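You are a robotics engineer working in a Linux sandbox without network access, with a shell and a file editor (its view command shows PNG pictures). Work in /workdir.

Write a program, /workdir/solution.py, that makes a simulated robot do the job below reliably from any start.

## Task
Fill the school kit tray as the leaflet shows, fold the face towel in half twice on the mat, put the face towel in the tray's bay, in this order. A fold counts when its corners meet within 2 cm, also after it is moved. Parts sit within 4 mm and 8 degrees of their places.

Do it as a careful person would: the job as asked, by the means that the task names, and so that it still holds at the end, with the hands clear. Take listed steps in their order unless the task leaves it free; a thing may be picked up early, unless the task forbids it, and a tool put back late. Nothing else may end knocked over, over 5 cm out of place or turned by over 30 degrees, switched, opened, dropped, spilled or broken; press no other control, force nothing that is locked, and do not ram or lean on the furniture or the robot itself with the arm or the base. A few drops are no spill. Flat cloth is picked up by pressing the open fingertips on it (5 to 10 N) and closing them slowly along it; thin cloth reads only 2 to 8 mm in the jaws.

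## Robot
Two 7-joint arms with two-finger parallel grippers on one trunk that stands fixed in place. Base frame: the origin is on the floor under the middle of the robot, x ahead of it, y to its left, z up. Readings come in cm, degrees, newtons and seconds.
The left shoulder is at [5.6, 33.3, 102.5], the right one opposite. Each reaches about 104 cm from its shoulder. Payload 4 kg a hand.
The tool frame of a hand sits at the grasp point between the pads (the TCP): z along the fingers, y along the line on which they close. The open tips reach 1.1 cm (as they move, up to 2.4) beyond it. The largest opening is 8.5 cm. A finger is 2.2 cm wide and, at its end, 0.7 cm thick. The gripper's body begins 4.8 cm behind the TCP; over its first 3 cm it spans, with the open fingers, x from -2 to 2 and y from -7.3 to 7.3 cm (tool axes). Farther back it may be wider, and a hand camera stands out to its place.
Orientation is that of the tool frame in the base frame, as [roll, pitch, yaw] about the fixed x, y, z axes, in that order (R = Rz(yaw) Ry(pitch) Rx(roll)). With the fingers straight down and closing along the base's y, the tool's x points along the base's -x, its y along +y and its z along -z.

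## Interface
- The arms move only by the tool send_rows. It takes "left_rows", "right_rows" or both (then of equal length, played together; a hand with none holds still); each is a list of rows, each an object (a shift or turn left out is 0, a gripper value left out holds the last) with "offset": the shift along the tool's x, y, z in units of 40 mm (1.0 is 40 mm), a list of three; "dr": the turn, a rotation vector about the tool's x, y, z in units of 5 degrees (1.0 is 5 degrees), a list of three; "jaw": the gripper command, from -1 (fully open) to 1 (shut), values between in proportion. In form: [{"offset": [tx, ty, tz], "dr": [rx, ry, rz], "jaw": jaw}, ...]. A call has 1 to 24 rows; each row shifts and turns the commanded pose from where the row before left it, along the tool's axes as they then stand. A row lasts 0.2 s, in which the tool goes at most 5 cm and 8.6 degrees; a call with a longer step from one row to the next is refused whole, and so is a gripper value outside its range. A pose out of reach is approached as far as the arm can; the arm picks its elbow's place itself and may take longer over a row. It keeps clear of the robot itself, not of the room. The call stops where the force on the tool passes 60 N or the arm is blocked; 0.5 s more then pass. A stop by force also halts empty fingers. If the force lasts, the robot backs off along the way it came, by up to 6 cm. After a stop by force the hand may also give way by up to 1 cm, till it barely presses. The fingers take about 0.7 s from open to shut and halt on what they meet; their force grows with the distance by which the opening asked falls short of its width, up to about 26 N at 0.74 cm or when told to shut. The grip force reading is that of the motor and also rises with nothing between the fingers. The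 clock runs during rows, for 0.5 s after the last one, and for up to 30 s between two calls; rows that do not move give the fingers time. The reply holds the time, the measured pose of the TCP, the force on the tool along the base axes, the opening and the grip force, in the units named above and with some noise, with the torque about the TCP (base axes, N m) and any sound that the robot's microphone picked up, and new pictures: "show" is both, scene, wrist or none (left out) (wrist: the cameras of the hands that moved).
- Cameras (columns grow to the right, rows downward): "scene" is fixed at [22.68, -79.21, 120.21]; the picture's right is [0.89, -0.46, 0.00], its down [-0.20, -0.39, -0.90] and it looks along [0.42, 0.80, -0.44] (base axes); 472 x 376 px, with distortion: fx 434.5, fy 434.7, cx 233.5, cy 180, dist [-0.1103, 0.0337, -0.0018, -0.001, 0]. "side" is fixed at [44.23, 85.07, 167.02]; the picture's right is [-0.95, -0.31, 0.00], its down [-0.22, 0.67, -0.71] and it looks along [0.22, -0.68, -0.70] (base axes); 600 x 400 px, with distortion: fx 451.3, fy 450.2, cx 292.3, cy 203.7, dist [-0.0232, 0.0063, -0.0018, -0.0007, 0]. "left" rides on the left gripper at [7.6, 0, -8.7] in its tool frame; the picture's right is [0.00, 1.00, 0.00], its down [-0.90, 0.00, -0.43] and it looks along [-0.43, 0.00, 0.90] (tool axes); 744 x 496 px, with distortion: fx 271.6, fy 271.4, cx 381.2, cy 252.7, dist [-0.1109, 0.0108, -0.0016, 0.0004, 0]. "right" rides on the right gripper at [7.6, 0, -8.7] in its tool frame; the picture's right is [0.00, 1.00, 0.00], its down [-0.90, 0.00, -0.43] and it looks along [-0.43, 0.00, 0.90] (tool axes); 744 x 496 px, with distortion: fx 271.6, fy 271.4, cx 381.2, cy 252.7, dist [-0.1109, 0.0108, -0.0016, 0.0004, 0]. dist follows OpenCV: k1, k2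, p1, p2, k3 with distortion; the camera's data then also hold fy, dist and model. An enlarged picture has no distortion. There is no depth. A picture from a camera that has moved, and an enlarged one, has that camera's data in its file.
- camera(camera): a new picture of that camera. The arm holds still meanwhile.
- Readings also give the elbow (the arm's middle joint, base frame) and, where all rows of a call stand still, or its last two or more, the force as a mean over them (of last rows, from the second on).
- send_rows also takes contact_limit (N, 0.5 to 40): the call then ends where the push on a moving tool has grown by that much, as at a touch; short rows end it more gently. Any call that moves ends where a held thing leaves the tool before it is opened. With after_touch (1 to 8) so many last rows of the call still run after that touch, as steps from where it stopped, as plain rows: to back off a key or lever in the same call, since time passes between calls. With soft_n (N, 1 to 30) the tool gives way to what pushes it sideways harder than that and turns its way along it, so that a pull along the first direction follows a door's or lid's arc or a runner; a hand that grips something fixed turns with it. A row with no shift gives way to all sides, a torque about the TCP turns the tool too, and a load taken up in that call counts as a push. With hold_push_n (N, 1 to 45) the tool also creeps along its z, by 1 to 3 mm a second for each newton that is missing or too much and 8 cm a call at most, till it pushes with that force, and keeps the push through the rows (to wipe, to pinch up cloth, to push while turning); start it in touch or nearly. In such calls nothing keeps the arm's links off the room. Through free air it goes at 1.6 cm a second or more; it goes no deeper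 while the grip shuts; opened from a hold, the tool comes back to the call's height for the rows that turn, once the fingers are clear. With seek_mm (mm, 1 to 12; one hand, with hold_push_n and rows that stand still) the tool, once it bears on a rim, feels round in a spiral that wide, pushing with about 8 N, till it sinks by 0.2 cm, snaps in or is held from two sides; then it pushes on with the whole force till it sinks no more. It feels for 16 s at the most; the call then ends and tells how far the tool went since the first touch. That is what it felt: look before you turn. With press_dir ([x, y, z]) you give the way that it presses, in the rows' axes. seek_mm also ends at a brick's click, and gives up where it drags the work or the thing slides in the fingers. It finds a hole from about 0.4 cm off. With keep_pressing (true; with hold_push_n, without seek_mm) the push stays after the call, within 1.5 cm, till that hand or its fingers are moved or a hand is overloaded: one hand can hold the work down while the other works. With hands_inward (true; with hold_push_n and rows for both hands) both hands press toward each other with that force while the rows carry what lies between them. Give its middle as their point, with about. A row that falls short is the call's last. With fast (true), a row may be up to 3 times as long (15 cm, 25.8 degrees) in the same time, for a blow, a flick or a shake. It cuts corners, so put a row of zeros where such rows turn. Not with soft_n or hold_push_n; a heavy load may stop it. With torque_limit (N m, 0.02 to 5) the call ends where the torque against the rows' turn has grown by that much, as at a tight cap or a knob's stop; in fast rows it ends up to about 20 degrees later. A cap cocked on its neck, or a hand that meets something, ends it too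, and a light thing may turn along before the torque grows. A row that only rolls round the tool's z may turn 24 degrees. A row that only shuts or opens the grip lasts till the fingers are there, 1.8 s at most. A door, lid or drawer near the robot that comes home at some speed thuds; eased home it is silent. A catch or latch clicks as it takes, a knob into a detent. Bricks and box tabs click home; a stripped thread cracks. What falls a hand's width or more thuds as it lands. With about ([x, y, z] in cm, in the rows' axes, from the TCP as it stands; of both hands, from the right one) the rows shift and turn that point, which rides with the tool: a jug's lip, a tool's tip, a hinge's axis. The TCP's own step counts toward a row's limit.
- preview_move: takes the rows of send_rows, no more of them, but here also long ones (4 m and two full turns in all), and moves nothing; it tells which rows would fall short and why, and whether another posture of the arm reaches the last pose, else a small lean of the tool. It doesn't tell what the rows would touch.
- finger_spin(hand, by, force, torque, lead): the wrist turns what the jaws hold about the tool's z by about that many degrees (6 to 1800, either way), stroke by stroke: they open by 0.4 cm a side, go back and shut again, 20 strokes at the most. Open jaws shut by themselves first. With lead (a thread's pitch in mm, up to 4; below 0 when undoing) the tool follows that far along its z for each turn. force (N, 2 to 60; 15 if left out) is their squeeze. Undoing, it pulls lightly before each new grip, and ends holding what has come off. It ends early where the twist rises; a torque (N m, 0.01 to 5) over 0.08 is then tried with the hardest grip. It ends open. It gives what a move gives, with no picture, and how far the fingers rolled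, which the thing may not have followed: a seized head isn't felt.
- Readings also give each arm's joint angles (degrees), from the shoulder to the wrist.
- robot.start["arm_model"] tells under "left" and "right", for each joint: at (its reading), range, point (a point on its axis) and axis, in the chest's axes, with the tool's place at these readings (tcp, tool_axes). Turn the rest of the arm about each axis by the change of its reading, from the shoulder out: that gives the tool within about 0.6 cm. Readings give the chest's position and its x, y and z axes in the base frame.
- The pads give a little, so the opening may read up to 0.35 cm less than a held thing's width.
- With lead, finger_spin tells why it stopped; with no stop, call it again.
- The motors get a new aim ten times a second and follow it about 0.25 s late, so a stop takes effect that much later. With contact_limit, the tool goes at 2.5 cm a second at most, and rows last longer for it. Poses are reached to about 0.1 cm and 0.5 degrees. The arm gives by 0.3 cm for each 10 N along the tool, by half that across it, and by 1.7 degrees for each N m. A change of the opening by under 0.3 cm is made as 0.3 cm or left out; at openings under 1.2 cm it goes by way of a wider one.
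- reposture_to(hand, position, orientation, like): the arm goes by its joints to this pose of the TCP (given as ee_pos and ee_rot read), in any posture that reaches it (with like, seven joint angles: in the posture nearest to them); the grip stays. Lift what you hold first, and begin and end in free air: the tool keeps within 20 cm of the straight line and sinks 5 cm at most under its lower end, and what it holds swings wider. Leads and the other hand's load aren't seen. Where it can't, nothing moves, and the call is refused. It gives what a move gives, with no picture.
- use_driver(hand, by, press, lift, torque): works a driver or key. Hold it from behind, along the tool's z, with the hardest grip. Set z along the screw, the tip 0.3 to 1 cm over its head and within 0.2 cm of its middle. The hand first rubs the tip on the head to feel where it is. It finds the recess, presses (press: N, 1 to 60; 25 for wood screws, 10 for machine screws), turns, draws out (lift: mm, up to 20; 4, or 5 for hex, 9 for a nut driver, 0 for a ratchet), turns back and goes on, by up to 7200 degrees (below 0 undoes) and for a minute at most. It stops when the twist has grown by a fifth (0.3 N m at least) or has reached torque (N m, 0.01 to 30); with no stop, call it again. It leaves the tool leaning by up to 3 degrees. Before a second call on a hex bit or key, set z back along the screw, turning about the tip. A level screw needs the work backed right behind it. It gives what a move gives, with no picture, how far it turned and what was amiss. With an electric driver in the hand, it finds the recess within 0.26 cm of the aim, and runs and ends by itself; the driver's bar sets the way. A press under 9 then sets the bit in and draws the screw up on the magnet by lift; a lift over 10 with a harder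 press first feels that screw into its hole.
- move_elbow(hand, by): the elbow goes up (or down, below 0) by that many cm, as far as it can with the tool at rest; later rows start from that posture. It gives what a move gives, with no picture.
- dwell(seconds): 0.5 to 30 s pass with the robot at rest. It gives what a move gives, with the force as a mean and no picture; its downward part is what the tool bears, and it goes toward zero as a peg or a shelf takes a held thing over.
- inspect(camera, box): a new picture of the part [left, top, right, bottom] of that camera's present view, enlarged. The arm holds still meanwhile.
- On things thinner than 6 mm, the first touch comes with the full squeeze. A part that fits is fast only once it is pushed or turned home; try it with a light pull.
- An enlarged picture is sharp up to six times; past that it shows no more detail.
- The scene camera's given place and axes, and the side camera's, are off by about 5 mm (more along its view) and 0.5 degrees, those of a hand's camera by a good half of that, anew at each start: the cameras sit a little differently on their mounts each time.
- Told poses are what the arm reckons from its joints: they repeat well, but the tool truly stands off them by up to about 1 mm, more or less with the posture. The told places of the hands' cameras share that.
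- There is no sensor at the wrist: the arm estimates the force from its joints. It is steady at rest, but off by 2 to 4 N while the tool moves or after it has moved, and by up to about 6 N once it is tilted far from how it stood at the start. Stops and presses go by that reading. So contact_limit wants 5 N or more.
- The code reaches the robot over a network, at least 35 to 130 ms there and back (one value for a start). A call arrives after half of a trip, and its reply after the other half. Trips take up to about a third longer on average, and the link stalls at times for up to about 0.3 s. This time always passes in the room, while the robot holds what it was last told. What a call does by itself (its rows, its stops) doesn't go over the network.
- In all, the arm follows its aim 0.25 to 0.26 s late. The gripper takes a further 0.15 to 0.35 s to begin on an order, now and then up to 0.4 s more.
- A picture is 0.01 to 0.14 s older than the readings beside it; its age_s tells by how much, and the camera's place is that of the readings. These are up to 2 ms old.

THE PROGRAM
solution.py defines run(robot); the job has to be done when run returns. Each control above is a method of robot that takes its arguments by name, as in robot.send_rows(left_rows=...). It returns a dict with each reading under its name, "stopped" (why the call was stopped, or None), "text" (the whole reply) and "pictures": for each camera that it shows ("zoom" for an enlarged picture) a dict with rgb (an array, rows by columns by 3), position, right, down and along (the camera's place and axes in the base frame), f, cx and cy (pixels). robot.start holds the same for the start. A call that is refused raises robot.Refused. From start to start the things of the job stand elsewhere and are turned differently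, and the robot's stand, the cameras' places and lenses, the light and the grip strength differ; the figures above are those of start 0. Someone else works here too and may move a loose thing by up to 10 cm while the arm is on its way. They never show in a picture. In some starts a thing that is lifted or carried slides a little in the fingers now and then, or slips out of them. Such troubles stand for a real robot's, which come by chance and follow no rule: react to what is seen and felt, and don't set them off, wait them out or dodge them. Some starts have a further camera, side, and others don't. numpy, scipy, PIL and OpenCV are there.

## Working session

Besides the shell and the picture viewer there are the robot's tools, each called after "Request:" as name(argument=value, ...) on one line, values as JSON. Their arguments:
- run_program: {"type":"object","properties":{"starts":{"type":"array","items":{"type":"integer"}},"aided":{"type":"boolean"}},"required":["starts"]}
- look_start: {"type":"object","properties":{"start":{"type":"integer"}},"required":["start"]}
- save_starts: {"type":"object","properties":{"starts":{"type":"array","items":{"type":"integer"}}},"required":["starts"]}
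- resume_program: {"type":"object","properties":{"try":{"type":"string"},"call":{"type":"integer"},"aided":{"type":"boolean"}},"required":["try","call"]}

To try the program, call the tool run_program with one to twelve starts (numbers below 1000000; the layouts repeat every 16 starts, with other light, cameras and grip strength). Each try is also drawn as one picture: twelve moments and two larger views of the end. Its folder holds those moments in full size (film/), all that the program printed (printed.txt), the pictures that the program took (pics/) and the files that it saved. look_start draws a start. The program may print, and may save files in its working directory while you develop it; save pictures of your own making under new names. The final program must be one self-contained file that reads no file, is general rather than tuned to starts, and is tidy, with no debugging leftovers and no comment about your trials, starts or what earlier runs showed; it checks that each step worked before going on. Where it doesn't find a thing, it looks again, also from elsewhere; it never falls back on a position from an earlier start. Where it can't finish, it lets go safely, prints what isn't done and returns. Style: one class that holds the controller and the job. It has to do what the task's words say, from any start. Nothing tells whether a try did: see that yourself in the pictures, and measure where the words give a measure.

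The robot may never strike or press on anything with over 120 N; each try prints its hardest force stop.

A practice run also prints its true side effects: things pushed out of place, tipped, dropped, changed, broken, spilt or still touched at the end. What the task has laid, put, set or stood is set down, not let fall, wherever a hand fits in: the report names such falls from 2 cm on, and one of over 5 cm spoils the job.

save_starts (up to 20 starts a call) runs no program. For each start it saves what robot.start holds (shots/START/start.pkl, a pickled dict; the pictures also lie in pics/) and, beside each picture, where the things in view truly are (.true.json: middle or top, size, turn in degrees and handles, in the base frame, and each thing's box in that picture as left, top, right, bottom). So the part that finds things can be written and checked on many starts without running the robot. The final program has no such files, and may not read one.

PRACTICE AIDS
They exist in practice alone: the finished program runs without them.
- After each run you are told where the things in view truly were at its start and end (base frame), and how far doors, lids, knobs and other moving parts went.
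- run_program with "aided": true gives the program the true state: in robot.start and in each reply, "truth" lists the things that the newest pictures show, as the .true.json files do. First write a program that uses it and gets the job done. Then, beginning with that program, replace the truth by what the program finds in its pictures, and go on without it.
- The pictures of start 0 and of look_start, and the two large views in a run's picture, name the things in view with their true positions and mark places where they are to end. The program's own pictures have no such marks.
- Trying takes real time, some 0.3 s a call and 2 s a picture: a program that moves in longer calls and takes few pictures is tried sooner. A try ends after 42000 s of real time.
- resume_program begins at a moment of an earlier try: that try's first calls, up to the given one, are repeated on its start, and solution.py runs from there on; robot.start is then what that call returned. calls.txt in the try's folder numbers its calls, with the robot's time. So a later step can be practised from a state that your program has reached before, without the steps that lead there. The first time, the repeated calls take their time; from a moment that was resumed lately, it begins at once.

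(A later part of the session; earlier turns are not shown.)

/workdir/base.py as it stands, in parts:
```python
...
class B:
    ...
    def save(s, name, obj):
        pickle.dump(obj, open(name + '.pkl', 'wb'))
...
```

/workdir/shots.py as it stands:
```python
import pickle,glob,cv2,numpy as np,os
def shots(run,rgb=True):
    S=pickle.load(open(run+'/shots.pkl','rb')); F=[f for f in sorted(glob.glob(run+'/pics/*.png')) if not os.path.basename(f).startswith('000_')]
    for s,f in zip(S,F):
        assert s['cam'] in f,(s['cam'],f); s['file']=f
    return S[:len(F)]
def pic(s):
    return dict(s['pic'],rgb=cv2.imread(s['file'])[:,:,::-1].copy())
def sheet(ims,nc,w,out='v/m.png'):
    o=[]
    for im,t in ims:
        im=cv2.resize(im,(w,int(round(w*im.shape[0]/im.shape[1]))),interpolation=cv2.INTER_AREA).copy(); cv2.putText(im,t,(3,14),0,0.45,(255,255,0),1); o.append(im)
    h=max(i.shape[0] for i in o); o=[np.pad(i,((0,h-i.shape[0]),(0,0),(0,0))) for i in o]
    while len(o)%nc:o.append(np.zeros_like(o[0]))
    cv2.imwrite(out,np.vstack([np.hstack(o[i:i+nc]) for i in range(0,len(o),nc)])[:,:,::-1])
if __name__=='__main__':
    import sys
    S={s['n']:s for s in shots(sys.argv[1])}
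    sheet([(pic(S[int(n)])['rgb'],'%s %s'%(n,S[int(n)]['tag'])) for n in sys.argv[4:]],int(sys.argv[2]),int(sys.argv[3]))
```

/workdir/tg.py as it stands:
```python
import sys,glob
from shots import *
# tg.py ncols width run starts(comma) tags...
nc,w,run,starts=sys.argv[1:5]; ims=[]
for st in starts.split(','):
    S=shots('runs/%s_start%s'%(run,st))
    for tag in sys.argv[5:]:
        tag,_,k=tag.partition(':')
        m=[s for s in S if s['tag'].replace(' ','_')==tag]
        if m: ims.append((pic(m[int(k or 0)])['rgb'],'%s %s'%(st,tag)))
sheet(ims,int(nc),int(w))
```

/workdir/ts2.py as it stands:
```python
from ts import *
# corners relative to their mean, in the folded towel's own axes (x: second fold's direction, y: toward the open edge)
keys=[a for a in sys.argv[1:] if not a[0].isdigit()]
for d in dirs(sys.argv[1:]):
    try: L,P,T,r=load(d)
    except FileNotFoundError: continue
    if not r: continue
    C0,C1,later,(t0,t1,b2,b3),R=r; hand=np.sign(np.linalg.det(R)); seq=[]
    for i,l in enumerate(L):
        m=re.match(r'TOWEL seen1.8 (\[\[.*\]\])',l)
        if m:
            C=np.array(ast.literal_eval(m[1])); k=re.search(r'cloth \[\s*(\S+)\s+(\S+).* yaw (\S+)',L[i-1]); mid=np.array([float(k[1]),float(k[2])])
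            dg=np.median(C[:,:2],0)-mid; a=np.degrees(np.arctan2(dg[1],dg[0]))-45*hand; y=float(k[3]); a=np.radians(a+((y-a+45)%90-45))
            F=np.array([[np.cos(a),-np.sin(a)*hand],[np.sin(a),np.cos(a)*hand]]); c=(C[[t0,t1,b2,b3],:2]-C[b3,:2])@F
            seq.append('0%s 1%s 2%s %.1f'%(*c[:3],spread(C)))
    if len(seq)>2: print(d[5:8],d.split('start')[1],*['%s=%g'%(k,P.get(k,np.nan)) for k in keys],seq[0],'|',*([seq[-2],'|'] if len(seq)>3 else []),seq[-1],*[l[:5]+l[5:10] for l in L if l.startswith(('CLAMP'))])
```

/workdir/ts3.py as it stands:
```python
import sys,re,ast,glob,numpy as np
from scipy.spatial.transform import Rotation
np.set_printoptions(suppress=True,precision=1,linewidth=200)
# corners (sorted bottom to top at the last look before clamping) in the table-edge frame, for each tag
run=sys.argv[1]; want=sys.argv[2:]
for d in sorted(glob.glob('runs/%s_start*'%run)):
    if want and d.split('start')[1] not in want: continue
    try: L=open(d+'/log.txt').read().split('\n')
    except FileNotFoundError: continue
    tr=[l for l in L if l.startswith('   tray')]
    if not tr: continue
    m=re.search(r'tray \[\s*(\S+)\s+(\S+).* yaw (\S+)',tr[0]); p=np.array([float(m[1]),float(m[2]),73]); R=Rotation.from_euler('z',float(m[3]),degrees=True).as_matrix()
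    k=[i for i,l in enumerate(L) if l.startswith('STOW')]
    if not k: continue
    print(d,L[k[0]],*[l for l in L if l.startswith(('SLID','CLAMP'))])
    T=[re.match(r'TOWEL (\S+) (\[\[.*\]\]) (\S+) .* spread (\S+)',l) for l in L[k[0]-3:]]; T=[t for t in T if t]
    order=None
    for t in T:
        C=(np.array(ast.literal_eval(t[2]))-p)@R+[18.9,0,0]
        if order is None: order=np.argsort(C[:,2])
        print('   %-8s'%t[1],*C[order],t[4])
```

Request:
run_program(starts=[34,35,36,39,41,42,45,46,21,51,52,61], aided=true)

```text
start 34: the program ran to its end; ended at 179 s after 94 calls; force stops 0; side effects: none; picture: runs/037_start34/film.png
truly, at the start (base frame, cm): crayon box middle [32.7, 72.0, 77.7], turned 179.0 degrees; yellow squared notebook middle [51.5, 68.9, 80.6], turned -42.0 degrees; eraser middle [28.1, 68.3, 75.8], turned -66.0 degrees; pencil tube middle [36.0, 51.7, 78.0], turned -53.0 degrees; glue stick middle [25.9, 58.4, 77.2], turned -82.0 degrees; highlighter middle [30.2, 62.4, 77.5], turned -19.0 degrees; face towel middle [55.1, 44.1, 73.3], its own corners [[32.9, 43.3, 73.3], [55.1, 22.8, 73.4], [76.1, 44.7, 73.3], [53.8, 64.8, 74.0]], 100% lying open; mat top [57.4, 43.9, 73.0], turned -45.0 degrees; tray's bay top [75.4, 17.4, 73.4], turned -45.0 degrees; notebook stand middle [51.5, 68.9, 74.6], turned -42.0 degrees
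truly, at the end (base frame, cm): crayon box middle [32.7, 72.0, 77.7], turned 179.0 degrees; yellow squared notebook middle [51.5, 68.9, 80.6], turned -42.0 degrees; eraser middle [28.1, 68.3, 75.8], turned -66.0 degrees; pencil tube middle [36.0, 51.7, 78.0], turned -53.0 degrees; glue stick middle [25.9, 58.4, 77.2], turned -82.0 degrees; highlighter middle [30.2, 62.4, 77.5], turned -19.0 degrees; face towel middle [76.8, 16.0, 74.7], its own corners [[67.1, 16.5, 75.7], [66.8, 17.2, 75.1], [66.4, 17.0, 74.4], [66.6, 16.8, 73.8]], 26% lying open; mat top [57.4, 43.9, 73.0], turned -45.0 degrees; tray's bay top [75.4, 17.4, 73.4], turned -45.0 degrees; notebook stand middle [51.5, 68.9, 74.6], turned -42.0 degrees; kit tray middle [78.9, 20.9, 74.7], turned -45.0 degrees; leaflet middle [81.2, 61.7, 86.3], turned -39.0 degrees
truly, parts that move: left steel cupboard door turns from 0 (shut) to 105 (open) degrees: 0 at the start, 0 to 0 on the way, 0 at the end

start 35: the program ran to its end; ended at 178 s after 95 calls; force stops 0; side effects: none; picture: runs/037_start35/film.png
truly, at the start (base frame, cm): crayon box middle [65.9, 22.9, 77.7], turned -142.0 degrees; yellow squared notebook middle [84.7, 19.8, 80.6], turned -121.0 degrees; eraser middle [76.1, 23.3, 75.8], turned -97.0 degrees; pencil tube middle [64.7, 15.3, 78.0], turned -20.0 degrees; glue stick middle [67.1, 31.4, 77.2], turned -101.0 degrees; highlighter middle [55.4, 26.0, 77.5], turned -110.0 degrees; face towel middle [72.0, -6.9, 73.3], its own corners [[58.3, 10.6, 73.3], [54.7, -19.4, 73.4], [84.8, -23.7, 73.3], [88.4, 6.3, 73.6]], 100% lying open; mat top [71.6, -4.5, 73.0], turned -90.0 degrees; tray's bay top [65.6, -36.0, 73.4], turned -90.0 degrees; kit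 tray middle [70.6, -36.0, 74.7], turned -90.0 degrees
truly, at the end (base frame, cm): crayon box middle [65.9, 22.9, 77.7], turned -142.0 degrees; yellow squared notebook middle [84.7, 19.8, 80.6], turned -121.0 degrees; eraser middle [76.1, 23.3, 75.8], turned -97.0 degrees; pencil tube middle [64.7, 15.3, 78.0], turned -20.0 degrees; glue stick middle [67.1, 31.4, 77.2], turned -101.0 degrees; highlighter middle [55.4, 26.0, 77.5], turned -110.0 degrees; face towel middle [66.7, -37.1, 74.7], its own corners [[59.0, -29.6, 74.4], [58.7, -30.6, 74.9], [60.3, -30.1, 75.7], [59.2, -30.1, 73.8]], 27% lying open; mat top [71.6, -4.5, 73.0], turned -90.0 degrees; tray's bay top [65.6, -36.0, 73.4], turned -90.0 degrees; kit tray middle [70.6, -36.0, 74.7], turned -90.0 degrees; tall riser middle [18.0, 80.5, 79.0], turned 0.0 degrees
truly, parts that move: left steel cupboard door turns from 0 (shut) to 105 (open) degrees: 0 at the start, 0 to 0 on the way, 0 at the end

start 36: the program ran to its end; ended at 119 s after 66 calls; force stops 0; side effects: none; picture: runs/037_start36/film.png
truly, at the start (base frame, cm): crayon box middle [75.8, 25.6, 77.7], turned 145.0 degrees; yellow squared notebook middle [73.8, 36.3, 80.6], turned -117.0 degrees; eraser middle [61.7, 43.8, 75.8], turned -84.0 degrees; pencil tube middle [64.0, 33.7, 78.0], turned -138.0 degrees; glue stick middle [65.6, 40.4, 77.2], turned -79.0 degrees; highlighter middle [67.6, 47.4, 77.5], turned -79.0 degrees; face towel middle [70.9, 3.6, 73.3], its own corners [[53.2, 17.0, 73.3], [57.5, -13.0, 73.4], [87.6, -9.2, 73.3], [83.3, 20.6, 73.6]], 100% lying open; mat top [71.6, 5.5, 73.0], turned -90.0 degrees; tray's bay top [65.6, -26.0, 73.4], turned -90.0 degrees; notebook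 stand middle [73.8, 36.3, 74.6], turned -117.0 degrees
truly, at the end (base frame, cm): crayon box middle [75.8, 25.6, 77.7], turned 145.0 degrees; yellow squared notebook middle [73.8, 36.3, 80.6], turned -117.0 degrees; eraser middle [61.7, 43.8, 75.8], turned -84.0 degrees; pencil tube middle [64.0, 33.7, 78.0], turned -138.0 degrees; glue stick middle [65.6, 40.4, 77.2], turned -79.0 degrees; highlighter middle [67.6, 47.4, 77.5], turned -79.0 degrees; face towel middle [65.5, 7.2, 74.2], its own corners [[70.8, 17.8, 74.0], [70.1, 17.2, 74.5], [77.1, 1.5, 73.3], [70.6, 17.2, 73.4]], 35% lying open; mat top [71.6, 5.5, 73.0], turned -90.0 degrees; tray's bay top [65.6, -26.0, 73.4], turned -90.0 degrees; left steel cupboard door middle [70.7, -73.8, 92.0], turned to 0.0 degrees (shut 0.0, open 105.0); notebook stand middle [73.8, 36.3, 74.6], turned -117.0 degrees
truly, parts that move: left steel cupboard door turns from 0 (shut) to 105 (open) degrees: 0 at the start, 0 to 0 on the way, 0 at the end
ERROR Failed('the towel does not lie folded twice')

start 39: the program ran to its end; ended at 181 s after 93 calls; force stops 0; side effects: none; picture: runs/037_start39/film.png
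truly, at the start (base frame, cm): crayon box middle [37.3, 51.1, 77.7], turned 96.0 degrees; yellow squared notebook middle [45.6, 67.7, 80.6], turned -8.0 degrees; eraser middle [30.1, 75.1, 75.8], turned -47.0 degrees; pencil tube middle [32.7, 61.6, 78.0], turned -121.0 degrees; glue stick middle [24.0, 54.2, 77.2], turned -35.0 degrees; highlighter middle [25.8, 71.3, 77.5], turned -47.0 degrees; face towel middle [58.3, 41.8, 73.3], its own corners [[36.3, 39.0, 73.3], [60.3, 20.6, 73.4], [79.2, 44.4, 73.3], [55.2, 62.7, 73.6]], 100% lying open; mat top [57.4, 43.9, 73.0], turned -45.0 degrees; tray's bay top [75.4, 17.4, 73.4], turned -45.0 degrees; notebook stand middle [45.6, 67.7, 74.6], turned -8.0 degrees
truly, at the end (base frame, cm): crayon box middle [37.3, 51.1, 77.7], turned 96.0 degrees; yellow squared notebook middle [45.6, 67.7, 80.6], turned -8.0 degrees; eraser middle [30.1, 75.1, 75.8], turned -47.0 degrees; pencil tube middle [32.7, 61.6, 78.0], turned -121.0 degrees; glue stick middle [24.0, 54.2, 77.2], turned -35.0 degrees; highlighter middle [25.8, 71.3, 77.5], turned -47.0 degrees; face towel middle [76.3, 16.3, 74.6], its own corners [[66.7, 16.5, 75.7], [66.5, 17.8, 75.1], [65.7, 17.4, 74.4], [65.6, 17.1, 73.9]], 26% lying open; mat top [57.4, 43.9, 73.0], turned -45.0 degrees; tray's bay top [75.4, 17.4, 73.4], turned -45.0 degrees; notebook stand middle [45.6, 67.7, 74.6], turned -8.0 degrees; kit tray middle [78.9, 20.9, 74.7], turned -45.0 degrees; leaflet middle [78.9, 60.8, 86.3], turned -46.0 degrees
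truly, parts that move: left steel cupboard door turns from 0 (shut) to 105 (open) degrees: 0 at the start, 0 to 0 on the way, 0 at the end

start 41: the program ran to its end; ended at 169 s after 93 calls; force stops 0; side effects: none; picture: runs/037_start41/film.png
truly, at the start (base frame, cm): crayon box middle [29.1, 71.6, 77.7], turned -64.0 degrees; yellow squared notebook middle [47.2, 74.9, 80.6], turned -84.0 degrees; eraser middle [25.5, 65.9, 75.8], turned -77.0 degrees; pencil tube middle [42.6, 63.5, 78.0], turned 87.0 degrees; glue stick middle [34.9, 58.6, 77.2], turned -74.0 degrees; highlighter middle [22.2, 62.5, 77.5], turned -50.0 degrees; face towel middle [60.6, 45.9, 73.3], its own corners [[38.5, 44.1, 73.3], [61.5, 24.6, 73.4], [81.6, 47.3, 73.3], [58.6, 66.9, 73.6]], 100% lying open; mat top [57.4, 43.9, 73.0], turned -45.0 degrees; tray's bay top [75.4, 17.4, 73.4], turned -45.0 degrees; notebook stand middle [47.2, 74.9, 74.6], turned -84.0 degrees
truly, at the end (base frame, cm): crayon box middle [29.1, 71.6, 77.7], turned -64.0 degrees; yellow squared notebook middle [47.2, 74.9, 80.6], turned -84.0 degrees; eraser middle [25.5, 65.9, 75.8], turned -77.0 degrees; pencil tube middle [42.6, 63.5, 78.0], turned 87.0 degrees; glue stick middle [34.9, 58.6, 77.2], turned -74.0 degrees; highlighter middle [22.2, 62.5, 77.5], turned -50.0 degrees; face towel middle [75.9, 17.1, 74.7], its own corners [[66.1, 16.9, 75.8], [66.1, 17.7, 75.1], [65.6, 17.6, 74.4], [65.3, 17.0, 73.9]], 26% lying open; mat top [57.4, 43.9, 73.0], turned -45.0 degrees; tray's bay top [75.4, 17.4, 73.4], turned -45.0 degrees; notebook stand middle [47.2, 74.9, 74.6], turned -84.0 degrees; kit tray middle [78.9, 20.9, 74.7], turned -45.0 degrees
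truly, parts that move: left steel cupboard door turns from 0 (shut) to 105 (open) degrees: 0 at the start, 0 to 0 on the way, 0 at the end

start 42: the program ran to its end; ended at 164 s after 94 calls; force stops 0; side effects: none; picture: runs/037_start42/film.png
truly, at the start (base frame, cm): crayon box middle [61.7, 32.2, 77.7], turned -85.0 degrees; yellow squared notebook middle [77.4, 20.4, 80.6], turned -113.0 degrees; eraser middle [71.9, 36.0, 75.8], turned -119.0 degrees; pencil tube middle [66.2, 23.7, 78.0], turned -22.0 degrees; glue stick middle [55.7, 17.4, 77.2], turned -90.0 degrees; highlighter middle [67.0, 36.2, 77.5], turned -79.0 degrees; face towel middle [70.7, -7.5, 73.3], its own corners [[56.2, 9.3, 73.3], [54.0, -20.9, 73.4], [84.3, -23.6, 73.3], [86.4, 6.5, 73.6]], 100% lying open; mat top [71.6, -4.5, 73.0], turned -90.0 degrees; tray's bay top [65.6, -36.0, 73.4], turned -90.0 degrees; notebook stand middle [77.4, 20.4, 74.6], turned -113.0 degrees
truly, at the end (base frame, cm): crayon box middle [61.7, 32.2, 77.7], turned -85.0 degrees; yellow squared notebook middle [77.4, 20.4, 80.6], turned -113.0 degrees; eraser middle [71.9, 36.0, 75.8], turned -119.0 degrees; pencil tube middle [66.2, 23.7, 78.0], turned -22.0 degrees; glue stick middle [55.7, 17.4, 77.2], turned -90.0 degrees; highlighter middle [67.0, 36.2, 77.5], turned -79.0 degrees; face towel middle [65.9, -36.4, 74.6], its own corners [[58.2, -28.3, 74.4], [58.2, -29.7, 75.3], [59.6, -29.6, 75.8], [58.7, -29.1, 73.8]], 27% lying open; mat top [71.6, -4.5, 73.0], turned -90.0 degrees; tray's bay top [65.6, -36.0, 73.4], turned -90.0 degrees; kit tray middle [70.6, -36.0, 74.7], turned -90.0 degrees; tall riser middle [18.0, 80.5, 79.0], turned 0.0 degrees
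truly, parts that move: left steel cupboard door turns from 0 (shut) to 105 (open) degrees: 0 at the start, 0 to 0 on the way, 0 at the end

start 45: the program ran to its end; ended at 167 s after 92 calls; force stops 0; side effects: none; picture: runs/037_start45/film.png
truly, at the start (base frame, cm): crayon box middle [59.8, 51.5, 77.7], turned 126.0 degrees; yellow squared notebook middle [75.4, 35.7, 80.6], turned -59.0 degrees; eraser middle [64.2, 35.3, 75.8], turned -108.0 degrees; pencil tube middle [76.8, 47.1, 78.0], turned -54.0 degrees; glue stick middle [61.4, 27.9, 77.2], turned -107.0 degrees; highlighter middle [70.8, 48.4, 77.5], turned -125.0 degrees; face towel middle [69.4, 4.6, 73.3], its own corners [[53.5, 20.1, 73.3], [54.0, -10.1, 73.4], [84.3, -10.3, 73.3], [83.9, 19.9, 73.6]], 100% lying open; mat top [71.6, 5.5, 73.0], turned -90.0 degrees; tray's bay top [65.6, -26.0, 73.4], turned -90.0 degrees; tall riser middle [18.0, 90.5, 79.0], turned 0.0 degrees; purple notebook pack middle [17.5, 98.5, 83.9], turned 0.0 degrees; kit tray middle [70.6, -26.0, 74.7], turned -90.0 degrees; blue notebook pack middle [17.5, 104.5, 83.9], turned 0.0 degrees; tall riser middle [4.0, 90.5, 79.0], turned 0.0 degrees
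truly, at the end (base frame, cm): crayon box middle [59.8, 51.5, 77.7], turned 126.0 degrees; yellow squared notebook middle [75.4, 35.7, 80.6], turned -59.0 degrees; eraser middle [64.2, 35.3, 75.8], turned -108.0 degrees; pencil tube middle [76.8, 47.1, 78.0], turned -54.0 degrees; glue stick middle [61.4, 27.9, 77.2], turned -107.0 degrees; highlighter middle [70.8, 48.4, 77.5], turned -125.0 degrees; face towel middle [65.8, -27.5, 74.7], its own corners [[58.5, -19.6, 74.4], [58.4, -20.6, 75.3], [59.7, -20.9, 75.8], [58.9, -19.5, 73.8]], 27% lying open; mat top [71.6, 5.5, 73.0], turned -90.0 degrees; tray's bay top [65.6, -26.0, 73.4], turned -90.0 degrees; kit tray middle [70.6, -26.0, 74.7], turned -90.0 degrees; notebook stand middle [75.4, 35.7, 74.6], turned -59.0 degrees
truly, parts that move: left steel cupboard door turns from 0 (shut) to 105 (open) degrees: 0 at the start, 0 to 0 on the way, 0 at the end

start 46: the program ran to its end; ended at 170 s after 93 calls; force stops 0; side effects: none; picture: runs/037_start46/film.png
truly, at the start (base frame, cm): crayon box middle [57.0, 25.9, 77.7], turned -162.0 degrees; yellow squared notebook middle [79.3, 32.8, 80.6], turned -64.0 degrees; eraser middle [73.0, 45.2, 75.8], turned -72.0 degrees; pencil tube middle [63.9, 51.0, 78.0], turned -29.0 degrees; glue stick middle [66.5, 29.3, 77.2], turned -67.0 degrees; highlighter middle [66.7, 40.0, 77.5], turned -84.0 degrees; face towel middle [74.3, 2.7, 73.3], its own corners [[58.0, 17.8, 73.3], [59.2, -12.4, 73.4], [89.6, -11.8, 73.3], [88.4, 18.4, 73.6]], 100% lying open; mat top [71.6, 5.5, 73.0], turned -90.0 degrees; tray's bay top [65.6, -26.0, 73.4], turned -90.0 degrees; tall riser middle [18.0, 90.5, 79.0], turned 0.0 degrees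; purple notebook pack middle [17.5, 98.5, 83.9], turned 0.0 degrees; blue notebook pack middle [17.5, 104.5, 83.9], turned 0.0 degrees
truly, at the end (base frame, cm): crayon box middle [57.0, 25.9, 77.7], turned -162.0 degrees; yellow squared notebook middle [79.3, 32.8, 80.6], turned -64.0 degrees; eraser middle [73.0, 45.2, 75.8], turned -72.0 degrees; pencil tube middle [63.9, 51.0, 78.0], turned -29.0 degrees; glue stick middle [66.5, 29.3, 77.2], turned -67.0 degrees; highlighter middle [66.7, 40.0, 77.5], turned -84.0 degrees; face towel middle [65.9, -25.9, 74.6], its own corners [[58.4, -18.1, 74.4], [58.1, -19.3, 75.1], [59.4, -19.2, 75.8], [58.9, -18.2, 73.8]], 27% lying open; mat top [71.6, 5.5, 73.0], turned -90.0 degrees; tray's bay top [65.6, -26.0, 73.4], turned -90.0 degrees; kit tray middle [70.6, -26.0, 74.7], turned -90.0 degrees
truly, parts that move: left steel cupboard door turns from 0 (shut) to 105 (open) degrees: 0 at the start, 0 to 0 on the way, 0 at the end

start 21: the program ran to its end; ended at 163 s after 93 calls; force stops 0; side effects: none; picture: runs/037_start21/film.png
truly, at the start (base frame, cm): crayon box middle [75.2, 49.1, 77.7], turned -162.0 degrees; yellow squared notebook middle [70.4, 36.2, 80.6], turned -109.0 degrees; eraser middle [61.9, 45.5, 75.8], turned -98.0 degrees; pencil tube middle [59.9, 54.2, 78.0], turned 66.0 degrees; glue stick middle [66.1, 44.6, 77.2], turned -92.0 degrees; highlighter middle [69.6, 49.3, 77.5], turned -86.0 degrees; face towel middle [71.3, 8.2, 73.3], its own corners [[55.7, 24.0, 73.3], [55.6, -6.3, 73.4], [86.0, -6.9, 73.3], [86.0, 23.3, 73.6]], 100% lying open; mat top [71.6, 10.5, 73.0], turned -90.0 degrees; tray's bay top [65.6, -21.0, 73.4], turned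 -90.0 degrees; notebook stand middle [70.4, 36.2, 74.6], turned -109.0 degrees
truly, at the end (base frame, cm): crayon box middle [75.2, 49.1, 77.7], turned -162.0 degrees; yellow squared notebook middle [70.4, 36.2, 80.6], turned -109.0 degrees; eraser middle [61.9, 45.5, 75.8], turned -98.0 degrees; pencil tube middle [59.9, 54.2, 78.0], turned 66.0 degrees; glue stick middle [66.1, 44.6, 77.2], turned -92.0 degrees; highlighter middle [69.6, 49.3, 77.5], turned -86.0 degrees; face towel middle [65.5, -22.1, 74.6], its own corners [[58.2, -14.2, 74.3], [58.3, -14.5, 74.9], [59.2, -14.1, 75.8], [59.0, -14.7, 73.7]], 27% lying open; mat top [71.6, 10.5, 73.0], turned -90.0 degrees; tray's bay top [65.6, -21.0, 73.4], turned -90.0 degrees; kit tray middle [70.6, -21.0, 74.7], turned -90.0 degrees; notebook stand middle [70.4, 36.2, 74.6], turned -109.0 degrees
truly, parts that move: left steel cupboard door turns from 0 (shut) to 105 (open) degrees: 0 at the start, 0 to 0 on the way, 0 at the end

start 51: the program ran to its end; ended at 172 s after 93 calls; force stops 0; side effects: none; picture: runs/037_start51/film.png
truly, at the start (base frame, cm): crayon box middle [65.9, 22.9, 77.7], turned -142.0 degrees; yellow squared notebook middle [84.7, 19.8, 80.6], turned -121.0 degrees; eraser middle [76.1, 23.3, 75.8], turned -97.0 degrees; pencil tube middle [64.7, 15.3, 78.0], turned -20.0 degrees; glue stick middle [67.1, 31.4, 77.2], turned -101.0 degrees; highlighter middle [55.4, 26.0, 77.5], turned -110.0 degrees; face towel middle [72.0, -6.9, 73.3], its own corners [[58.3, 10.6, 73.3], [54.7, -19.4, 73.4], [84.8, -23.7, 73.3], [88.4, 6.3, 73.6]], 100% lying open; mat top [71.6, -4.5, 73.0], turned -90.0 degrees; tray's bay top [65.6, -36.0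, 73.4], turned -90.0 degrees; kit tray middle [70.6, -36.0, 74.7], turned -90.0 degrees; notebook stand middle [84.7, 19.8, 74.6], turned -121.0 degrees
truly, at the end (base frame, cm): crayon box middle [65.9, 22.9, 77.7], turned -142.0 degrees; yellow squared notebook middle [84.7, 19.8, 80.6], turned -121.0 degrees; eraser middle [76.1, 23.3, 75.8], turned -97.0 degrees; pencil tube middle [64.7, 15.3, 78.0], turned -20.0 degrees; glue stick middle [67.1, 31.4, 77.2], turned -101.0 degrees; highlighter middle [55.4, 26.0, 77.5], turned -110.0 degrees; face towel middle [66.3, -37.2, 74.6], its own corners [[59.0, -29.3, 74.3], [58.7, -30.4, 75.2], [59.9, -29.8, 75.8], [58.8, -30.2, 73.7]], 27% lying open; mat top [71.6, -4.5, 73.0], turned -90.0 degrees; tray's bay top [65.6, -36.0, 73.4], turned -90.0 degrees; kit tray middle [70.6, -36.0, 74.7], turned -90.0 degrees
truly, parts that move: left steel cupboard door turns from 0 (shut) to 105 (open) degrees: 0 at the start, 0 to 0 on the way, 0 at the end

start 52: the program ran to its end; ended at 81 s after 47 calls; force stops 0; side effects: none; picture: runs/037_start52/film.png
truly, at the start (base frame, cm): crayon box middle [75.8, 25.6, 77.7], turned 145.0 degrees; yellow squared notebook middle [73.8, 36.3, 80.6], turned -117.0 degrees; eraser middle [61.7, 43.8, 75.8], turned -84.0 degrees; pencil tube middle [64.0, 33.7, 78.0], turned -138.0 degrees; glue stick middle [65.6, 40.4, 77.2], turned -79.0 degrees; highlighter middle [67.6, 47.4, 77.5], turned -79.0 degrees; face towel middle [70.9, 3.6, 73.3], its own corners [[53.2, 17.0, 73.3], [57.5, -13.0, 73.4], [87.6, -9.2, 73.3], [83.3, 20.6, 73.6]], 100% lying open; mat top [71.6, 5.5, 73.0], turned -90.0 degrees; tray's bay top [65.6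, -26.0, 73.4], turned -90.0 degrees; notebook stand middle [73.8, 36.3, 74.6], turned -117.0 degrees
truly, at the end (base frame, cm): crayon box middle [75.8, 25.6, 77.7], turned 145.0 degrees; yellow squared notebook middle [73.8, 36.3, 80.6], turned -117.0 degrees; eraser middle [61.7, 43.8, 75.8], turned -84.0 degrees; pencil tube middle [64.0, 33.7, 78.0], turned -138.0 degrees; glue stick middle [65.6, 40.4, 77.2], turned -79.0 degrees; highlighter middle [67.6, 47.4, 77.5], turned -79.0 degrees; face towel middle [65.8, 3.1, 73.6], its own corners [[71.3, 19.1, 74.5], [74.2, -9.6, 73.9], [75.1, -10.5, 73.3], [70.2, 19.2, 73.4]], 54% lying open; mat top [71.6, 5.5, 73.0], turned -90.0 degrees; tray's bay top [65.6, -26.0, 73.4], turned -90.0 degrees; notebook stand middle [73.8, 36.3, 74.6], turned -117.0 degrees; leaflet middle [98.7, -3.0, 86.3], turned -92.0 degrees; kit tray middle [70.6, -26.0, 74.7], turned -90.0 degrees; left steel cupboard door middle [70.7, -73.8, 92.0], turned to 0.0 degrees (shut 0.0, open 105.0)
truly, parts that move: left steel cupboard door turns from 0 (shut) to 105 (open) degrees: 0 at the start, 0 to 0 on the way, 0 at the end
ERROR Failed('the towel is not where it was')

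start 61: the program ran to its end; ended at 168 s after 93 calls; force stops 0; side effects: none; picture: runs/037_start61/film.png
truly, at the start (base frame, cm): crayon box middle [59.8, 51.5, 77.7], turned 126.0 degrees; yellow squared notebook middle [75.4, 35.7, 80.6], turned -59.0 degrees; eraser middle [64.2, 35.3, 75.8], turned -108.0 degrees; pencil tube middle [76.8, 47.1, 78.0], turned -54.0 degrees; glue stick middle [61.4, 27.9, 77.2], turned -107.0 degrees; highlighter middle [70.8, 48.4, 77.5], turned -125.0 degrees; face towel middle [69.4, 4.6, 73.3], its own corners [[53.5, 20.1, 73.3], [54.0, -10.1, 73.4], [84.3, -10.3, 73.3], [83.9, 19.9, 73.6]], 100% lying open; mat top [71.6, 5.5, 73.0], turned -90.0 degrees; tray's bay top [65.6, -26.0, 73.4], turned -90.0 degrees; tall riser middle [18.0, 90.5, 79.0], turned 0.0 degrees; kit tray middle [70.6, -26.0, 74.7], turned -90.0 degrees; purple notebook pack middle [17.5, 98.5, 83.9], turned 0.0 degrees; blue notebook pack middle [17.5, 104.5, 83.9], turned 0.0 degrees; tall riser middle [4.0, 90.5, 79.0], turned 0.0 degrees; red notebook pack middle [4.5, 98.5, 83.9], turned 0.0 degrees
truly, at the end (base frame, cm): crayon box middle [59.8, 51.5, 77.7], turned 126.0 degrees; yellow squared notebook middle [75.4, 35.7, 80.6], turned -59.0 degrees; eraser middle [64.2, 35.3, 75.8], turned -108.0 degrees; pencil tube middle [76.8, 47.1, 78.0], turned -54.0 degrees; glue stick middle [61.4, 27.9, 77.2], turned -107.0 degrees; highlighter middle [70.8, 48.4, 77.5], turned -125.0 degrees; face towel middle [66.0, -26.7, 74.7], its own corners [[59.5, -18.5, 74.3], [58.3, -19.6, 75.1], [59.5, -19.1, 75.8], [59.9, -19.2, 73.7]], 27% lying open; mat top [71.6, 5.5, 73.0], turned -90.0 degrees; tray's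 bay top [65.6, -26.0, 73.4], turned -90.0 degrees; kit tray middle [70.6, -26.0, 74.7], turned -90.0 degrees; notebook stand middle [75.4, 35.7, 74.6], turned -59.0 degrees
truly, parts that move: left steel cupboard door turns from 0 (shut) to 105 (open) degrees: 0 at the start, 0 to 0 on the way, 0 at the end
```

```bash
cd /workdir; python ts2.py 037 L out adv t; python ts.py 037 shift; python ts3.py 037 34 39 42 45 61
```

```text
037 21 L=5.3 out=1.3 adv=0 t=60 0[ 0.3  0.3] 1[ 0.2  0.3] 2[-0.8  0.8] 1.2 | 0[ 0.8  0.5] 1[ 0.7  0.2] 2[-0.2  0.6] 1.0 CLAMP 0.96
037 34 L=3.8 out=0.3 adv=0 t=70 0[ 0.4  0.1] 1[ 0.6 -0.4] 2[ 0.4 -0.6] 0.7 | 0[ 0.3  0.0] 1[ 0.2 -0.4] 2[-0.6 -0.2] 0.9 CLAMP 1.0
037 35 L=4.6 out=0.7 adv=0 t=70 0[ 0.1  0.9] 1[ 0.4  0.1] 2[-1.4  0.7] 1.9 | 0[ 0.2  0.5] 1[ 0.5 -0.5] 2[-1.1 -0.1] 1.7 CLAMP 0.97
037 39 L=3.8 out=0.7 adv=0.7 t=70 0[ 0.3 -0.3] 1[ 0.4 -0.7] 2[-0.3 -0.3] 0.8 | 0[ 0.2 -0.3] 1[-0.0 -1.1] 2[-1.2 -0.5] 1.3 CLAMP 0.95
037 41 L=4.6 out=1.2 adv=1 t=70 0[ 0.6 -0.7] 1[ 0.4 -0.8] 2[ 0.3 -0.7] 0.9 | 0[ 0.2 -0.6] 1[-0.1 -1.1] 2[-0.6 -0.5] 1.1 CLAMP 1.0
037 42 L=5.3 out=1.9 adv=1.2 t=70 0[-0.0  0.7] 1[-0.1  0.0] 2[-1.6  0.2] 1.7 | 0[ 0.5  0.8] 1[ 0.5 -0.6] 2[-0.9 -0.5] 1.9 CLAMP 0.97
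037 45 L=3.8 out=0.3 adv=0 t=60 0[ 0.1 -0.2] 1[ 0.1 -0.5] 2[-1.2 -0.7] 1.4 | 0[ 0.4 -0.1] 1[ 0.5 -1.1] 2[-0.8 -1.4] 1.8 CLAMP 0.97
037 46 L=4.6 out=0.7 adv=0 t=60 0[ 0.4  0.1] 1[ 0.6 -0.5] 2[-0.8 -0.8] 1.5 | 0[ 0.5  0.1] 1[ 0.8 -1.1] 2[-0.5 -1.0] 1.5 CLAMP 0.97
037 51 L=3.8 out=0.7 adv=0.7 t=60 0[-0.2  1.1] 1[ 0.1  0.6] 2[-1.2  1.1] 1.7 | 0[-0.2  0.9] 1[ 0.1 -0.2] 2[-1.1  0.4] 1.3 CLAMP 1.01
037 61 L=5.3 out=1.9 adv=1.2 t=60 0[-0.0  0.1] 1[ 1.2 -0.5] 2[ 0.0 -0.1] 1.3 | 0[ 0.4  0.7] 1[ 1.6 -0.4] 2[ 0.4  0.1] 1.6 CLAMP 1.0
037  21 L5  shift=1    f1 0[ 0.3  0.2] 1-2[ 1.5 -0.1] | mv-1.6 0[ 0.3  0.3] 1[ 0.2  0.3] 2[-0.8  0.8] 1.2 | 1.1 1.0 1.0 w L0.47 R0.39 L0.68 c1 is R
037  34 L2  shift=1    f1 0[ 0.3 -0.1] 1-2[ 1.9 -0.0] | mv-2.1 0[ 0.4  0.1] 1[ 0.6 -0.4] 2[ 0.4 -0.6] 0.7 | 0.5 0.9 0.9 w L0.41 R0.49 L0.84 c1 is R
037  35 L3  shift=1    f1 0[ 0.2  0.7] 1-2[ 1.4 -0.7] | mv-1.4 0[ 0.1  0.9] 1[ 0.4  0.2] 2[-1.4  0.7] 1.9 | 1.8 1.7 1.7 w L0.48 R0.36 R0.76 c1 is R
037  36 L4  shift=1    f1 0[ 0.6  0.2] 1-2[ 1.6  0.0] | mv-1.7 0[ 0.6  0.3] 1[ 0.1 -0.5] 2[-16.4  4.5] 17.5 |  w L0.61 R0.43 R0.67 c1 is R
037  39 L7  shift=1    f1 0[ 0.2 -0.5] 1-2[ 2.1 -0.1] | mv-1.9 0[ 0.3 -0.3] 1[ 0.4 -0.7] 2[-0.3 -0.3] 0.8 | 0.8 1.3 1.3 w L0.40 R0.40 L0.65 c1 is R
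037  41 L9  shift=1    f1 0[ 0.5 -0.9] 1-2[ 2.0 -0.4] | mv-2.1 0[ 0.6 -0.7] 1[ 0.4 -0.8] 2[ 0.3 -0.7] 0.9 | 0.7 1.1 1.1 w L0.40 R0.40 L0.88 c1 is R
037  42 L10 shift=1    f1 0[-0.0  0.6] 1-2[ 1.0 -0.2] | mv-1.7 0[-0.0  0.7] 1[-0.1  0.0] 2[-1.6  0.2] 1.7 | 1.3 1.9 1.9 w L0.44 R0.40 R0.79 c1 is R
037  45 L13 shift=1    f1 0[ 0.1 -0.2] 1-2[ 1.0 -0.2] | mv-1.3 0[ 0.1 -0.2] 1[ 0.1 -0.5] 2[-1.2 -0.6] 1.4 | 1.2 1.8 1.8 w L0.51 R0.51 L0.86 c1 is R
037  46 L14 shift=1    f1 0[ 0.4  0.0] 1-2[ 1.3  0.1] | mv-1.5 0[ 0.4  0.1] 1[ 0.6 -0.5] 2[-0.8 -0.8] 1.5 | 1.3 1.5 1.5 w L0.44 R0.40 L0.77 c1 is R
037  51 L3  shift=1    f1 0[-0.3  0.8] 1-2[ 1.2 -0.4] | mv-2.1 0[-0.3  1.0] 1[ 0.1  0.6] 2[-1.3  1.1] 1.7 | 1.4 1.3 1.3 w L0.63 R0.35 R0.73 c1 is R
037  52 L4  shift=1    ERROR Failed('the towel is not where it was')
037  61 L13 shift=1    f1 0[-0.0  0.1] 1-2[ 1.0 -0.5] | mv-1.9 0[-0.0  0.1] 1[ 1.2 -0.5] 2[ 0.0 -0.1] 1.3 | 1.7 1.6 1.6 w L0.44 R0.48 L0.77 c1 is R
runs/037_start34 STOW left [-18.95  24.     0.  ] [-0.17  0.   -0.98] -45 0.8675858847920078 SLID -3.8827272774307495 1.9245829850362466 -2.7114559968371252 CLAMP 1.0
   seen1.8  [31.3 33.1  0.3] [31.7 33.2  0.9] [32.  32.7  1.6] [31.7 32.5  2.3] 0.7
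   seen1.8  [-3.  25.4 -0.4] [-3.3 25.6  0.1] [-3.2 25.9  0.8] [-3.  25.4  1.7] 0.5
   under    [-3.  25.4 -0.4] [-3.3 25.6  0.1] [-3.2 25.9  0.8] [-3.  25.4  1.7] 0.5
   up       [-3.  25.4  0. ] [-3.4 25.5  0.6] [-3.3 25.8  1.1] [-3.  25.4  1.9] 0.5
   clamped  [-2.5 25.4  1.1] [-3.2 25.6  1.5] [-3.2 25.9  1.8] [-2.9 25.6  2. ] 0.8
   laid     [8.9 4.6 3.8] [8.8 4.7 4.4] [9.3 4.9 4.5] [9.1 4.4 4.6] 0.6
   seen1.8  [7.6 5.9 0.8] [7.6 6.1 1.4] [8.1 6.  2.1] [7.8 5.3 2.7] 0.9
   final    [7.6 5.9 0.8] [7.6 6.1 1.4] [8.1 6.  2.1] [7.8 5.3 2.7] 0.9
runs/037_start39 STOW left [-18.85  24.     0.  ] [-0.17  0.   -0.98] -45 0.8567296078853813 SLID -4.029999882968133 1.2303614456152652 -4.3936857841067205 CLAMP 0.95
   seen1.8  [30.4 33.8  0.4] [30.8 33.6  0.9] [30.9 33.2  1.6] [30.2 33.5  2.2] 0.8
   seen1.8  [-4.6 24.2 -0.4] [-4.7 24.6  0.3] [-4.4 24.8  0.9] [-4.4 23.9  1.7] 0.8
   under    [-4.6 24.2 -0.4] [-4.7 24.6  0.3] [-4.4 24.8  0.9] [-4.4 23.9  1.7] 0.8
   up       [-4.7 24.3  0. ] [-4.7 24.6  0.6] [-4.4 24.8  1.1] [-4.4 23.9  1.8] 0.8
   clamped  [-4.4 24.3  1.6] [-4.4 24.6  1.9] [-4.2 24.7  2.1] [-4.4 23.9  2.3] 0.8
   laid     [7.8 4.6 4.9] [8.  4.7 5.2] [8.4 4.4 5. ] [7.7 3.9 5.3] 0.9
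   seen1.8  [6.  6.2 0.9] [6.3 6.3 1.4] [7.2 6.1 2.1] [6.4 5.  2.7] 1.3
   final    [6.  6.2 0.9] [6.3 6.3 1.4] [7.2 6.1 2.1] [6.4 5.  2.7] 1.3
runs/037_start42 STOW right [-19.  34.   0.] [-0.34  0.   -0.94] -45 0.5989169602598108 SLID -5.569221165344027 0.3432729687571431 -1.5636264049185185 CLAMP 0.97
   seen1.8  [21.5 41.5  0.3] [22.2 41.4  0.9] [21.5 41.4  2. ] [21.5 39.9  2.5] 1.7
   seen1.8  [-4.1 34.3 -2.7] [-4.8 34.6 -1.9] [-4.8 33.8 -0.1] [-4.2 34.9  0.9] 1.3
   under    [-4.1 34.3 -2.7] [-4.8 34.6 -1.9] [-4.8 33.8 -0.1] [-4.2 34.9  0.9] 1.3
   up       [-5.1 34.3  0.1] [-5.5 34.5  0.8] [-5.  33.9  1.2] [-4.2 35.   1.8] 1.4
   clamped  [-3.5 34.2  1.3] [-5.1 34.6  2. ] [-4.7 34.   2.3] [-4.1 35.   2.2] 1.6
   laid     [8.7 5.2 4.2] [8.5 6.  5.6] [8.1 5.  5.6] [9.3 5.3 5.1] 1.2
   seen1.8  [6.9 6.8 0.8] [6.4 7.6 1.4] [6.4 6.2 2.3] [7.8 6.3 2.8] 1.9
   final    [6.9 6.8 0.8] [6.4 7.6 1.4] [6.4 6.2 2.3] [7.8 6.3 2.8] 1.9
runs/037_start45 STOW right [-19.05  29.     0.  ] [-0.34  0.   -0.94] -45 0.46846900272750436 SLID -4.092340403973528 1.2392621823101193 -5.91964815220487 CLAMP 0.97
   seen1.8  [20.  43.1  0.4] [19.8 43.2  1. ] [19.5 43.2  2.1] [19.4 41.9  2.5] 1.4
   seen1.8  [-3.4 30.4 -0.2] [-3.5 30.1  0.5] [-3.4 29.6  1.9] [-2.4 30.3  2.4] 1.2
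   under    [-3.4 30.4 -0.2] [-3.5 30.1  0.5] [-3.4 29.6  1.9] [-2.4 30.3  2.4] 1.2
   up       [-3.4 30.4  0.1] [-3.5 30.1  0.6] [-3.4 29.6  1.9] [-2.4 30.3  2.4] 1.2
   clamped  [-2.7 30.5  1.7] [-3.1 30.1  2.2] [-3.2 29.7  2.6] [-2.3 30.4  2.3] 1.1
   laid     [9.  5.4 4.1] [8.7 5.3 4.7] [8.3 4.7 4.9] [9.3 4.7 4.3] 1.0
   seen1.8  [7.4 6.7 0.8] [7.  6.6 1.4] [6.9 5.6 2.3] [8.2 5.3 2.8] 1.8
   final    [7.4 6.7 0.8] [7.  6.6 1.4] [6.9 5.6 2.3] [8.2 5.3 2.8] 1.8
runs/037_start61 STOW right [-19.  29.   0.] [-0.34  0.   -0.94] -45 0.4766481312700411 SLID -5.531521858055025 0.1523780586008357 -2.2960367371597523 CLAMP 1.0
   seen1.8  [19.7 41.9  0.3] [19.8 41.9  0.9] [19.2 43.1  1.8] [19.6 41.9  2.5] 1.3
   seen1.8  [-4.1 29.5 -1.9] [-4.5 29.5 -0.9] [-5.2 28.2  0.1] [-4.9 29.3  0.9] 1.7
   under    [-4.2 29.5 -1.8] [-4.5 29.5 -0.9] [-5.2 28.2  0.1] [-4.9 29.3  0.9] 1.6
   up       [-4.7 29.6 -0.1] [-4.8 29.5  0.5] [-5.3 28.2  0.9] [-4.9 29.4  1.7] 1.5
   clamped  [-2.9 29.6  1.5] [-4.2 29.6  2.3] [-4.9 28.4  2.8] [-4.5 29.7  3.1] 2.3
   laid     [9.5 5.1 3.6] [9.  5.7 5. ] [7.7 5.  5.6] [9.  5.4 5.7] 1.8
   seen1.8  [8.1 6.6 0.7] [7.7 7.3 1.3] [6.5 6.2 2.1] [7.7 6.7 2.8] 1.6
   final    [8.1 6.6 0.7] [7.7 7.3 1.3] [6.5 6.2 2.1] [7.7 6.7 2.8] 1.6
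```

```bash
cd /workdir; for s in 36 52; do echo == $s; grep -E "TOWEL|CORNER|GATHER|PINCH|cloth|left the|Error|Failed" runs/037_start$s/log.txt | cut -c1-230; done; python tg.py 4 400 037 36,52 see_towel:0 pinched1 down2 see_towel:1 pinched2 down1 see_towel:2 corner:-1
```

```text
== 36
   cloth [71.07  3.56 73.  ] yaw 6.9 tilt 0.0 [31.63 30.79]
TOWEL seen0.5 [[53.2, 17.0, 73.3], [57.5, -13.0, 73.4], [87.6, -9.2, 73.3], [83.3, 20.6, 73.6]] 73.6 1.0 spread 43.2
   CORNER left -1 1.0 vs expected [-0.18 -0.17 -0.  ] vs truth (0, array([ 0.14, -0.25]))
   CORNER right -1 -1.0 vs expected [-0.42  0.21  0.  ] vs truth (1, array([-0.16,  0.16]))
PINCH [0.61, 0.43]
TOWEL pinched1 [[55.0, 17.1, 73.3], [59.1, -12.5, 73.7], [85.9, -9.6, 73.3], [81.8, 20.3, 73.6]] 74.9 0.99 spread 40.8
   CORNER left 1 1.0 vs expected [-0.52 -0.31  0.  ] vs truth (3, array([ 0.25, -0.31]))
   CORNER right 1 -1.0 vs expected [-0.44  0.26  0.  ] vs truth (2, array([-0.27,  0.31]))
GATHER1 -0.21667613839923217
TOWEL down2 [[66.4, 19.2, 74.6], [69.7, -10.1, 74.7], [73.7, -11.2, 73.3], [70.1, 18.8, 73.5]] 75.9 0.54 spread 31.3
   cloth [65.23  3.26 73.  ] yaw 96.4 tilt 0.0 [31.28 15.76]
TOWEL seen1.0 [[70.2, 19.4, 74.5], [73.7, -9.6, 74.1], [73.9, -11.2, 73.3], [70.1, 18.8, 73.4]] 74.9 0.54 spread 30.8
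   CORNER right 1 -1.0 vs expected [0.32 0.53 0.  ] vs truth (0, array([0.47, 0.09])) (3, array([ 1.05, -0.08]))
   CORNER right -1 -1.0 vs expected [0.04 0.32 0.  ] vs truth (1, array([-1.26, -0.05])) (2, array([ 0.35, -0.02]))
PINCH [0.67]
TOWEL pinched2 [[70.5, 18.0, 74.6], [72.8, -11.4, 74.6], [72.9, -12.1, 73.9], [70.4, 17.4, 73.5]] 75.6 0.5 spread 30.2
   CORNER right 1 -1.0 vs expected [-1.38  0.12  0.  ] vs truth (0, array([ 0.42, -0.  ])) (3, array([ 1.11, -0.18]))
GATHER2 1.6927989839971431
TOWEL down1 [[70.8, 17.8, 74.0], [70.3, 11.1, 77.2], [77.1, 1.5, 73.3], [70.6, 17.2, 73.4]] 77.7 0.35 spread 17.5
   cloth [66.45  5.8  73.  ] yaw -80.6 tilt 0.0 [21.98 18.13]
TOWEL seen1.8 [[70.8, 17.8, 74.0], [70.1, 17.2, 74.5], [77.1, 1.5, 73.3], [70.6, 17.2, 73.4]] 77.5 0.35 spread 17.5
    edge, (cloth, corner) = self.front_edge(view), self.see_folded(around, view)
    raise Failed('the towel does not lie folded twice')
<run_path>.Failed: the towel does not lie folded twice
== 52
   cloth [70.75  3.73 73.  ] yaw 6.7 tilt 0.0 [31.5  30.65]
TOWEL seen0.5 [[53.2, 17.0, 73.3], [57.5, -13.0, 73.4], [87.6, -9.2, 73.3], [83.3, 20.6, 73.6]] 73.6 1.0 spread 43.2
   CORNER left -1 1.0 vs expected [-0.05 -0.21  0.  ] vs truth (0, array([ 0.08, -0.12]))
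   CORNER right -1 -1.0 vs expected [-0.24 -0.04  0.  ] vs truth (1, array([-0.12,  0.1 ]))
PINCH [0.43, 0.27]
TOWEL pinched1 [[55.2, 16.4, 73.2], [59.0, -11.8, 74.7], [85.8, -9.9, 73.3], [81.9, 20.1, 73.5]] 74.7 0.98 spread 40.3
   CORNER left 1 1.0 vs expected [-0.09  0.03  0.  ] vs truth (3, array([ 0.22, -0.21]))
   CORNER right 1 -1.0 vs expected [0.8  0.41 0.  ] vs truth (2, array([-0.29,  0.24]))
GATHER1 -1.0545705280457067
TOWEL down2 [[67.6, 18.8, 74.5], [71.7, -8.8, 75.8], [74.8, -10.6, 73.3], [70.1, 19.2, 73.5]] 75.8 0.53 spread 30.3
   cloth [66.05  3.21 73.  ] yaw 97.6 tilt 0.0 [30.75 15.45]
TOWEL seen1.0 [[71.3, 19.1, 74.5], [74.2, -9.6, 73.9], [75.1, -10.5, 73.3], [70.2, 19.2, 73.4]] 75.0 0.54 spread 30.1
    raise Failed('the towel is not where it was')
<run_path>.Failed: the towel is not where it wasTraceback (most recent call last):
  File "/workdir/tg.py", line 10, in <module>
    if m: ims.append((pic(m[int(k or 0)])['rgb'],'%s %s'%(st,tag)))
                          ~^^^^^^^^^^^^^
IndexError: list index out of range
```

```bash
cd /workdir; python tg.py 4 400 037 36 pinched1 down2 see_towel:1 corner:4 corner:5 pinched2 corner:6 down1; cp v/m.png v/m1.png; python tg.py 4 400 037 52 pinched1 down2 see_towel:1 corner:-1; tail -22 runs/037_start52/log.txt | cut -c1-220; python - <<'E'
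from PIL import Image
a=Image.open('v/m1.png');b=Image.open('v/m.png');c=Image.new('RGB',(max(a.width,b.width),a.height+b.height));c.paste(a,(0,0));c.paste(b,(0,a.height));c.save('v/m.png')
E
```

```text
41 t71 send 19 R [ 43.01 -52.02 100.02] F [0.7, 0.7, 1.4] w 3.05 0.0 q [-29, 11, 3, 103, -7, 57, 35] 
      err [ 0.01 -0.02  0.02] [ 0.1  -0.1   0.02]
42 t75 send 17 L [50.35  4.35 98.03] F [0.5, 1.6, -2.4] w 8.48 0.0 q [69, 22, 35, 102, 7, 37, -44] 
      err [ 0.06 -0.01  0.03] [-0.    0.1   0.09]
44 picture left see towel
   cloth [66.05  3.21 73.  ] yaw 97.6 tilt 0.0 [30.75 15.45]
TOWEL seen1.0 [[71.3, 19.1, 74.5], [74.2, -9.6, 73.9], [75.1, -10.5, 73.3], [70.2, 19.2, 73.4]] 75.0 0.54 spread 30.1
45 t80 send 11 L [65.04  5.89 85.39] F [1.2, 0.2, 0.0] w 1.27 0.1 q [43, 47, 23, 78, -8, 41, -31] 
      err [-0.08 -0.04 -0.08] [ 0.09  0.01 -0.14]
47 picture left corner
Traceback (most recent call last):
  File "solution.py", line 1716, in run
    around = b.second_fold(around, side)
  File "solution.py", line 1484, in second_fold
    before = self.see_corner(hand, frame, 1, open_side, end, 1.1)
  File "solution.py", line 1696, in see_corner
    self.tag = 'corner'; r = super().see_corner(hand, frame, x, y, expected, height); t = self.known.get('face towel')
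                             ~~~~~~~~~~~~~~~~~~^^^^^^^^^^^^^^^^^^^^^^^^^^^^^^^^^^^^^
  File "solution.py", line 1383, in see_corner
    raise Failed('the towel is not where it was')
<run_path>.Failed: the towel is not where it was
```

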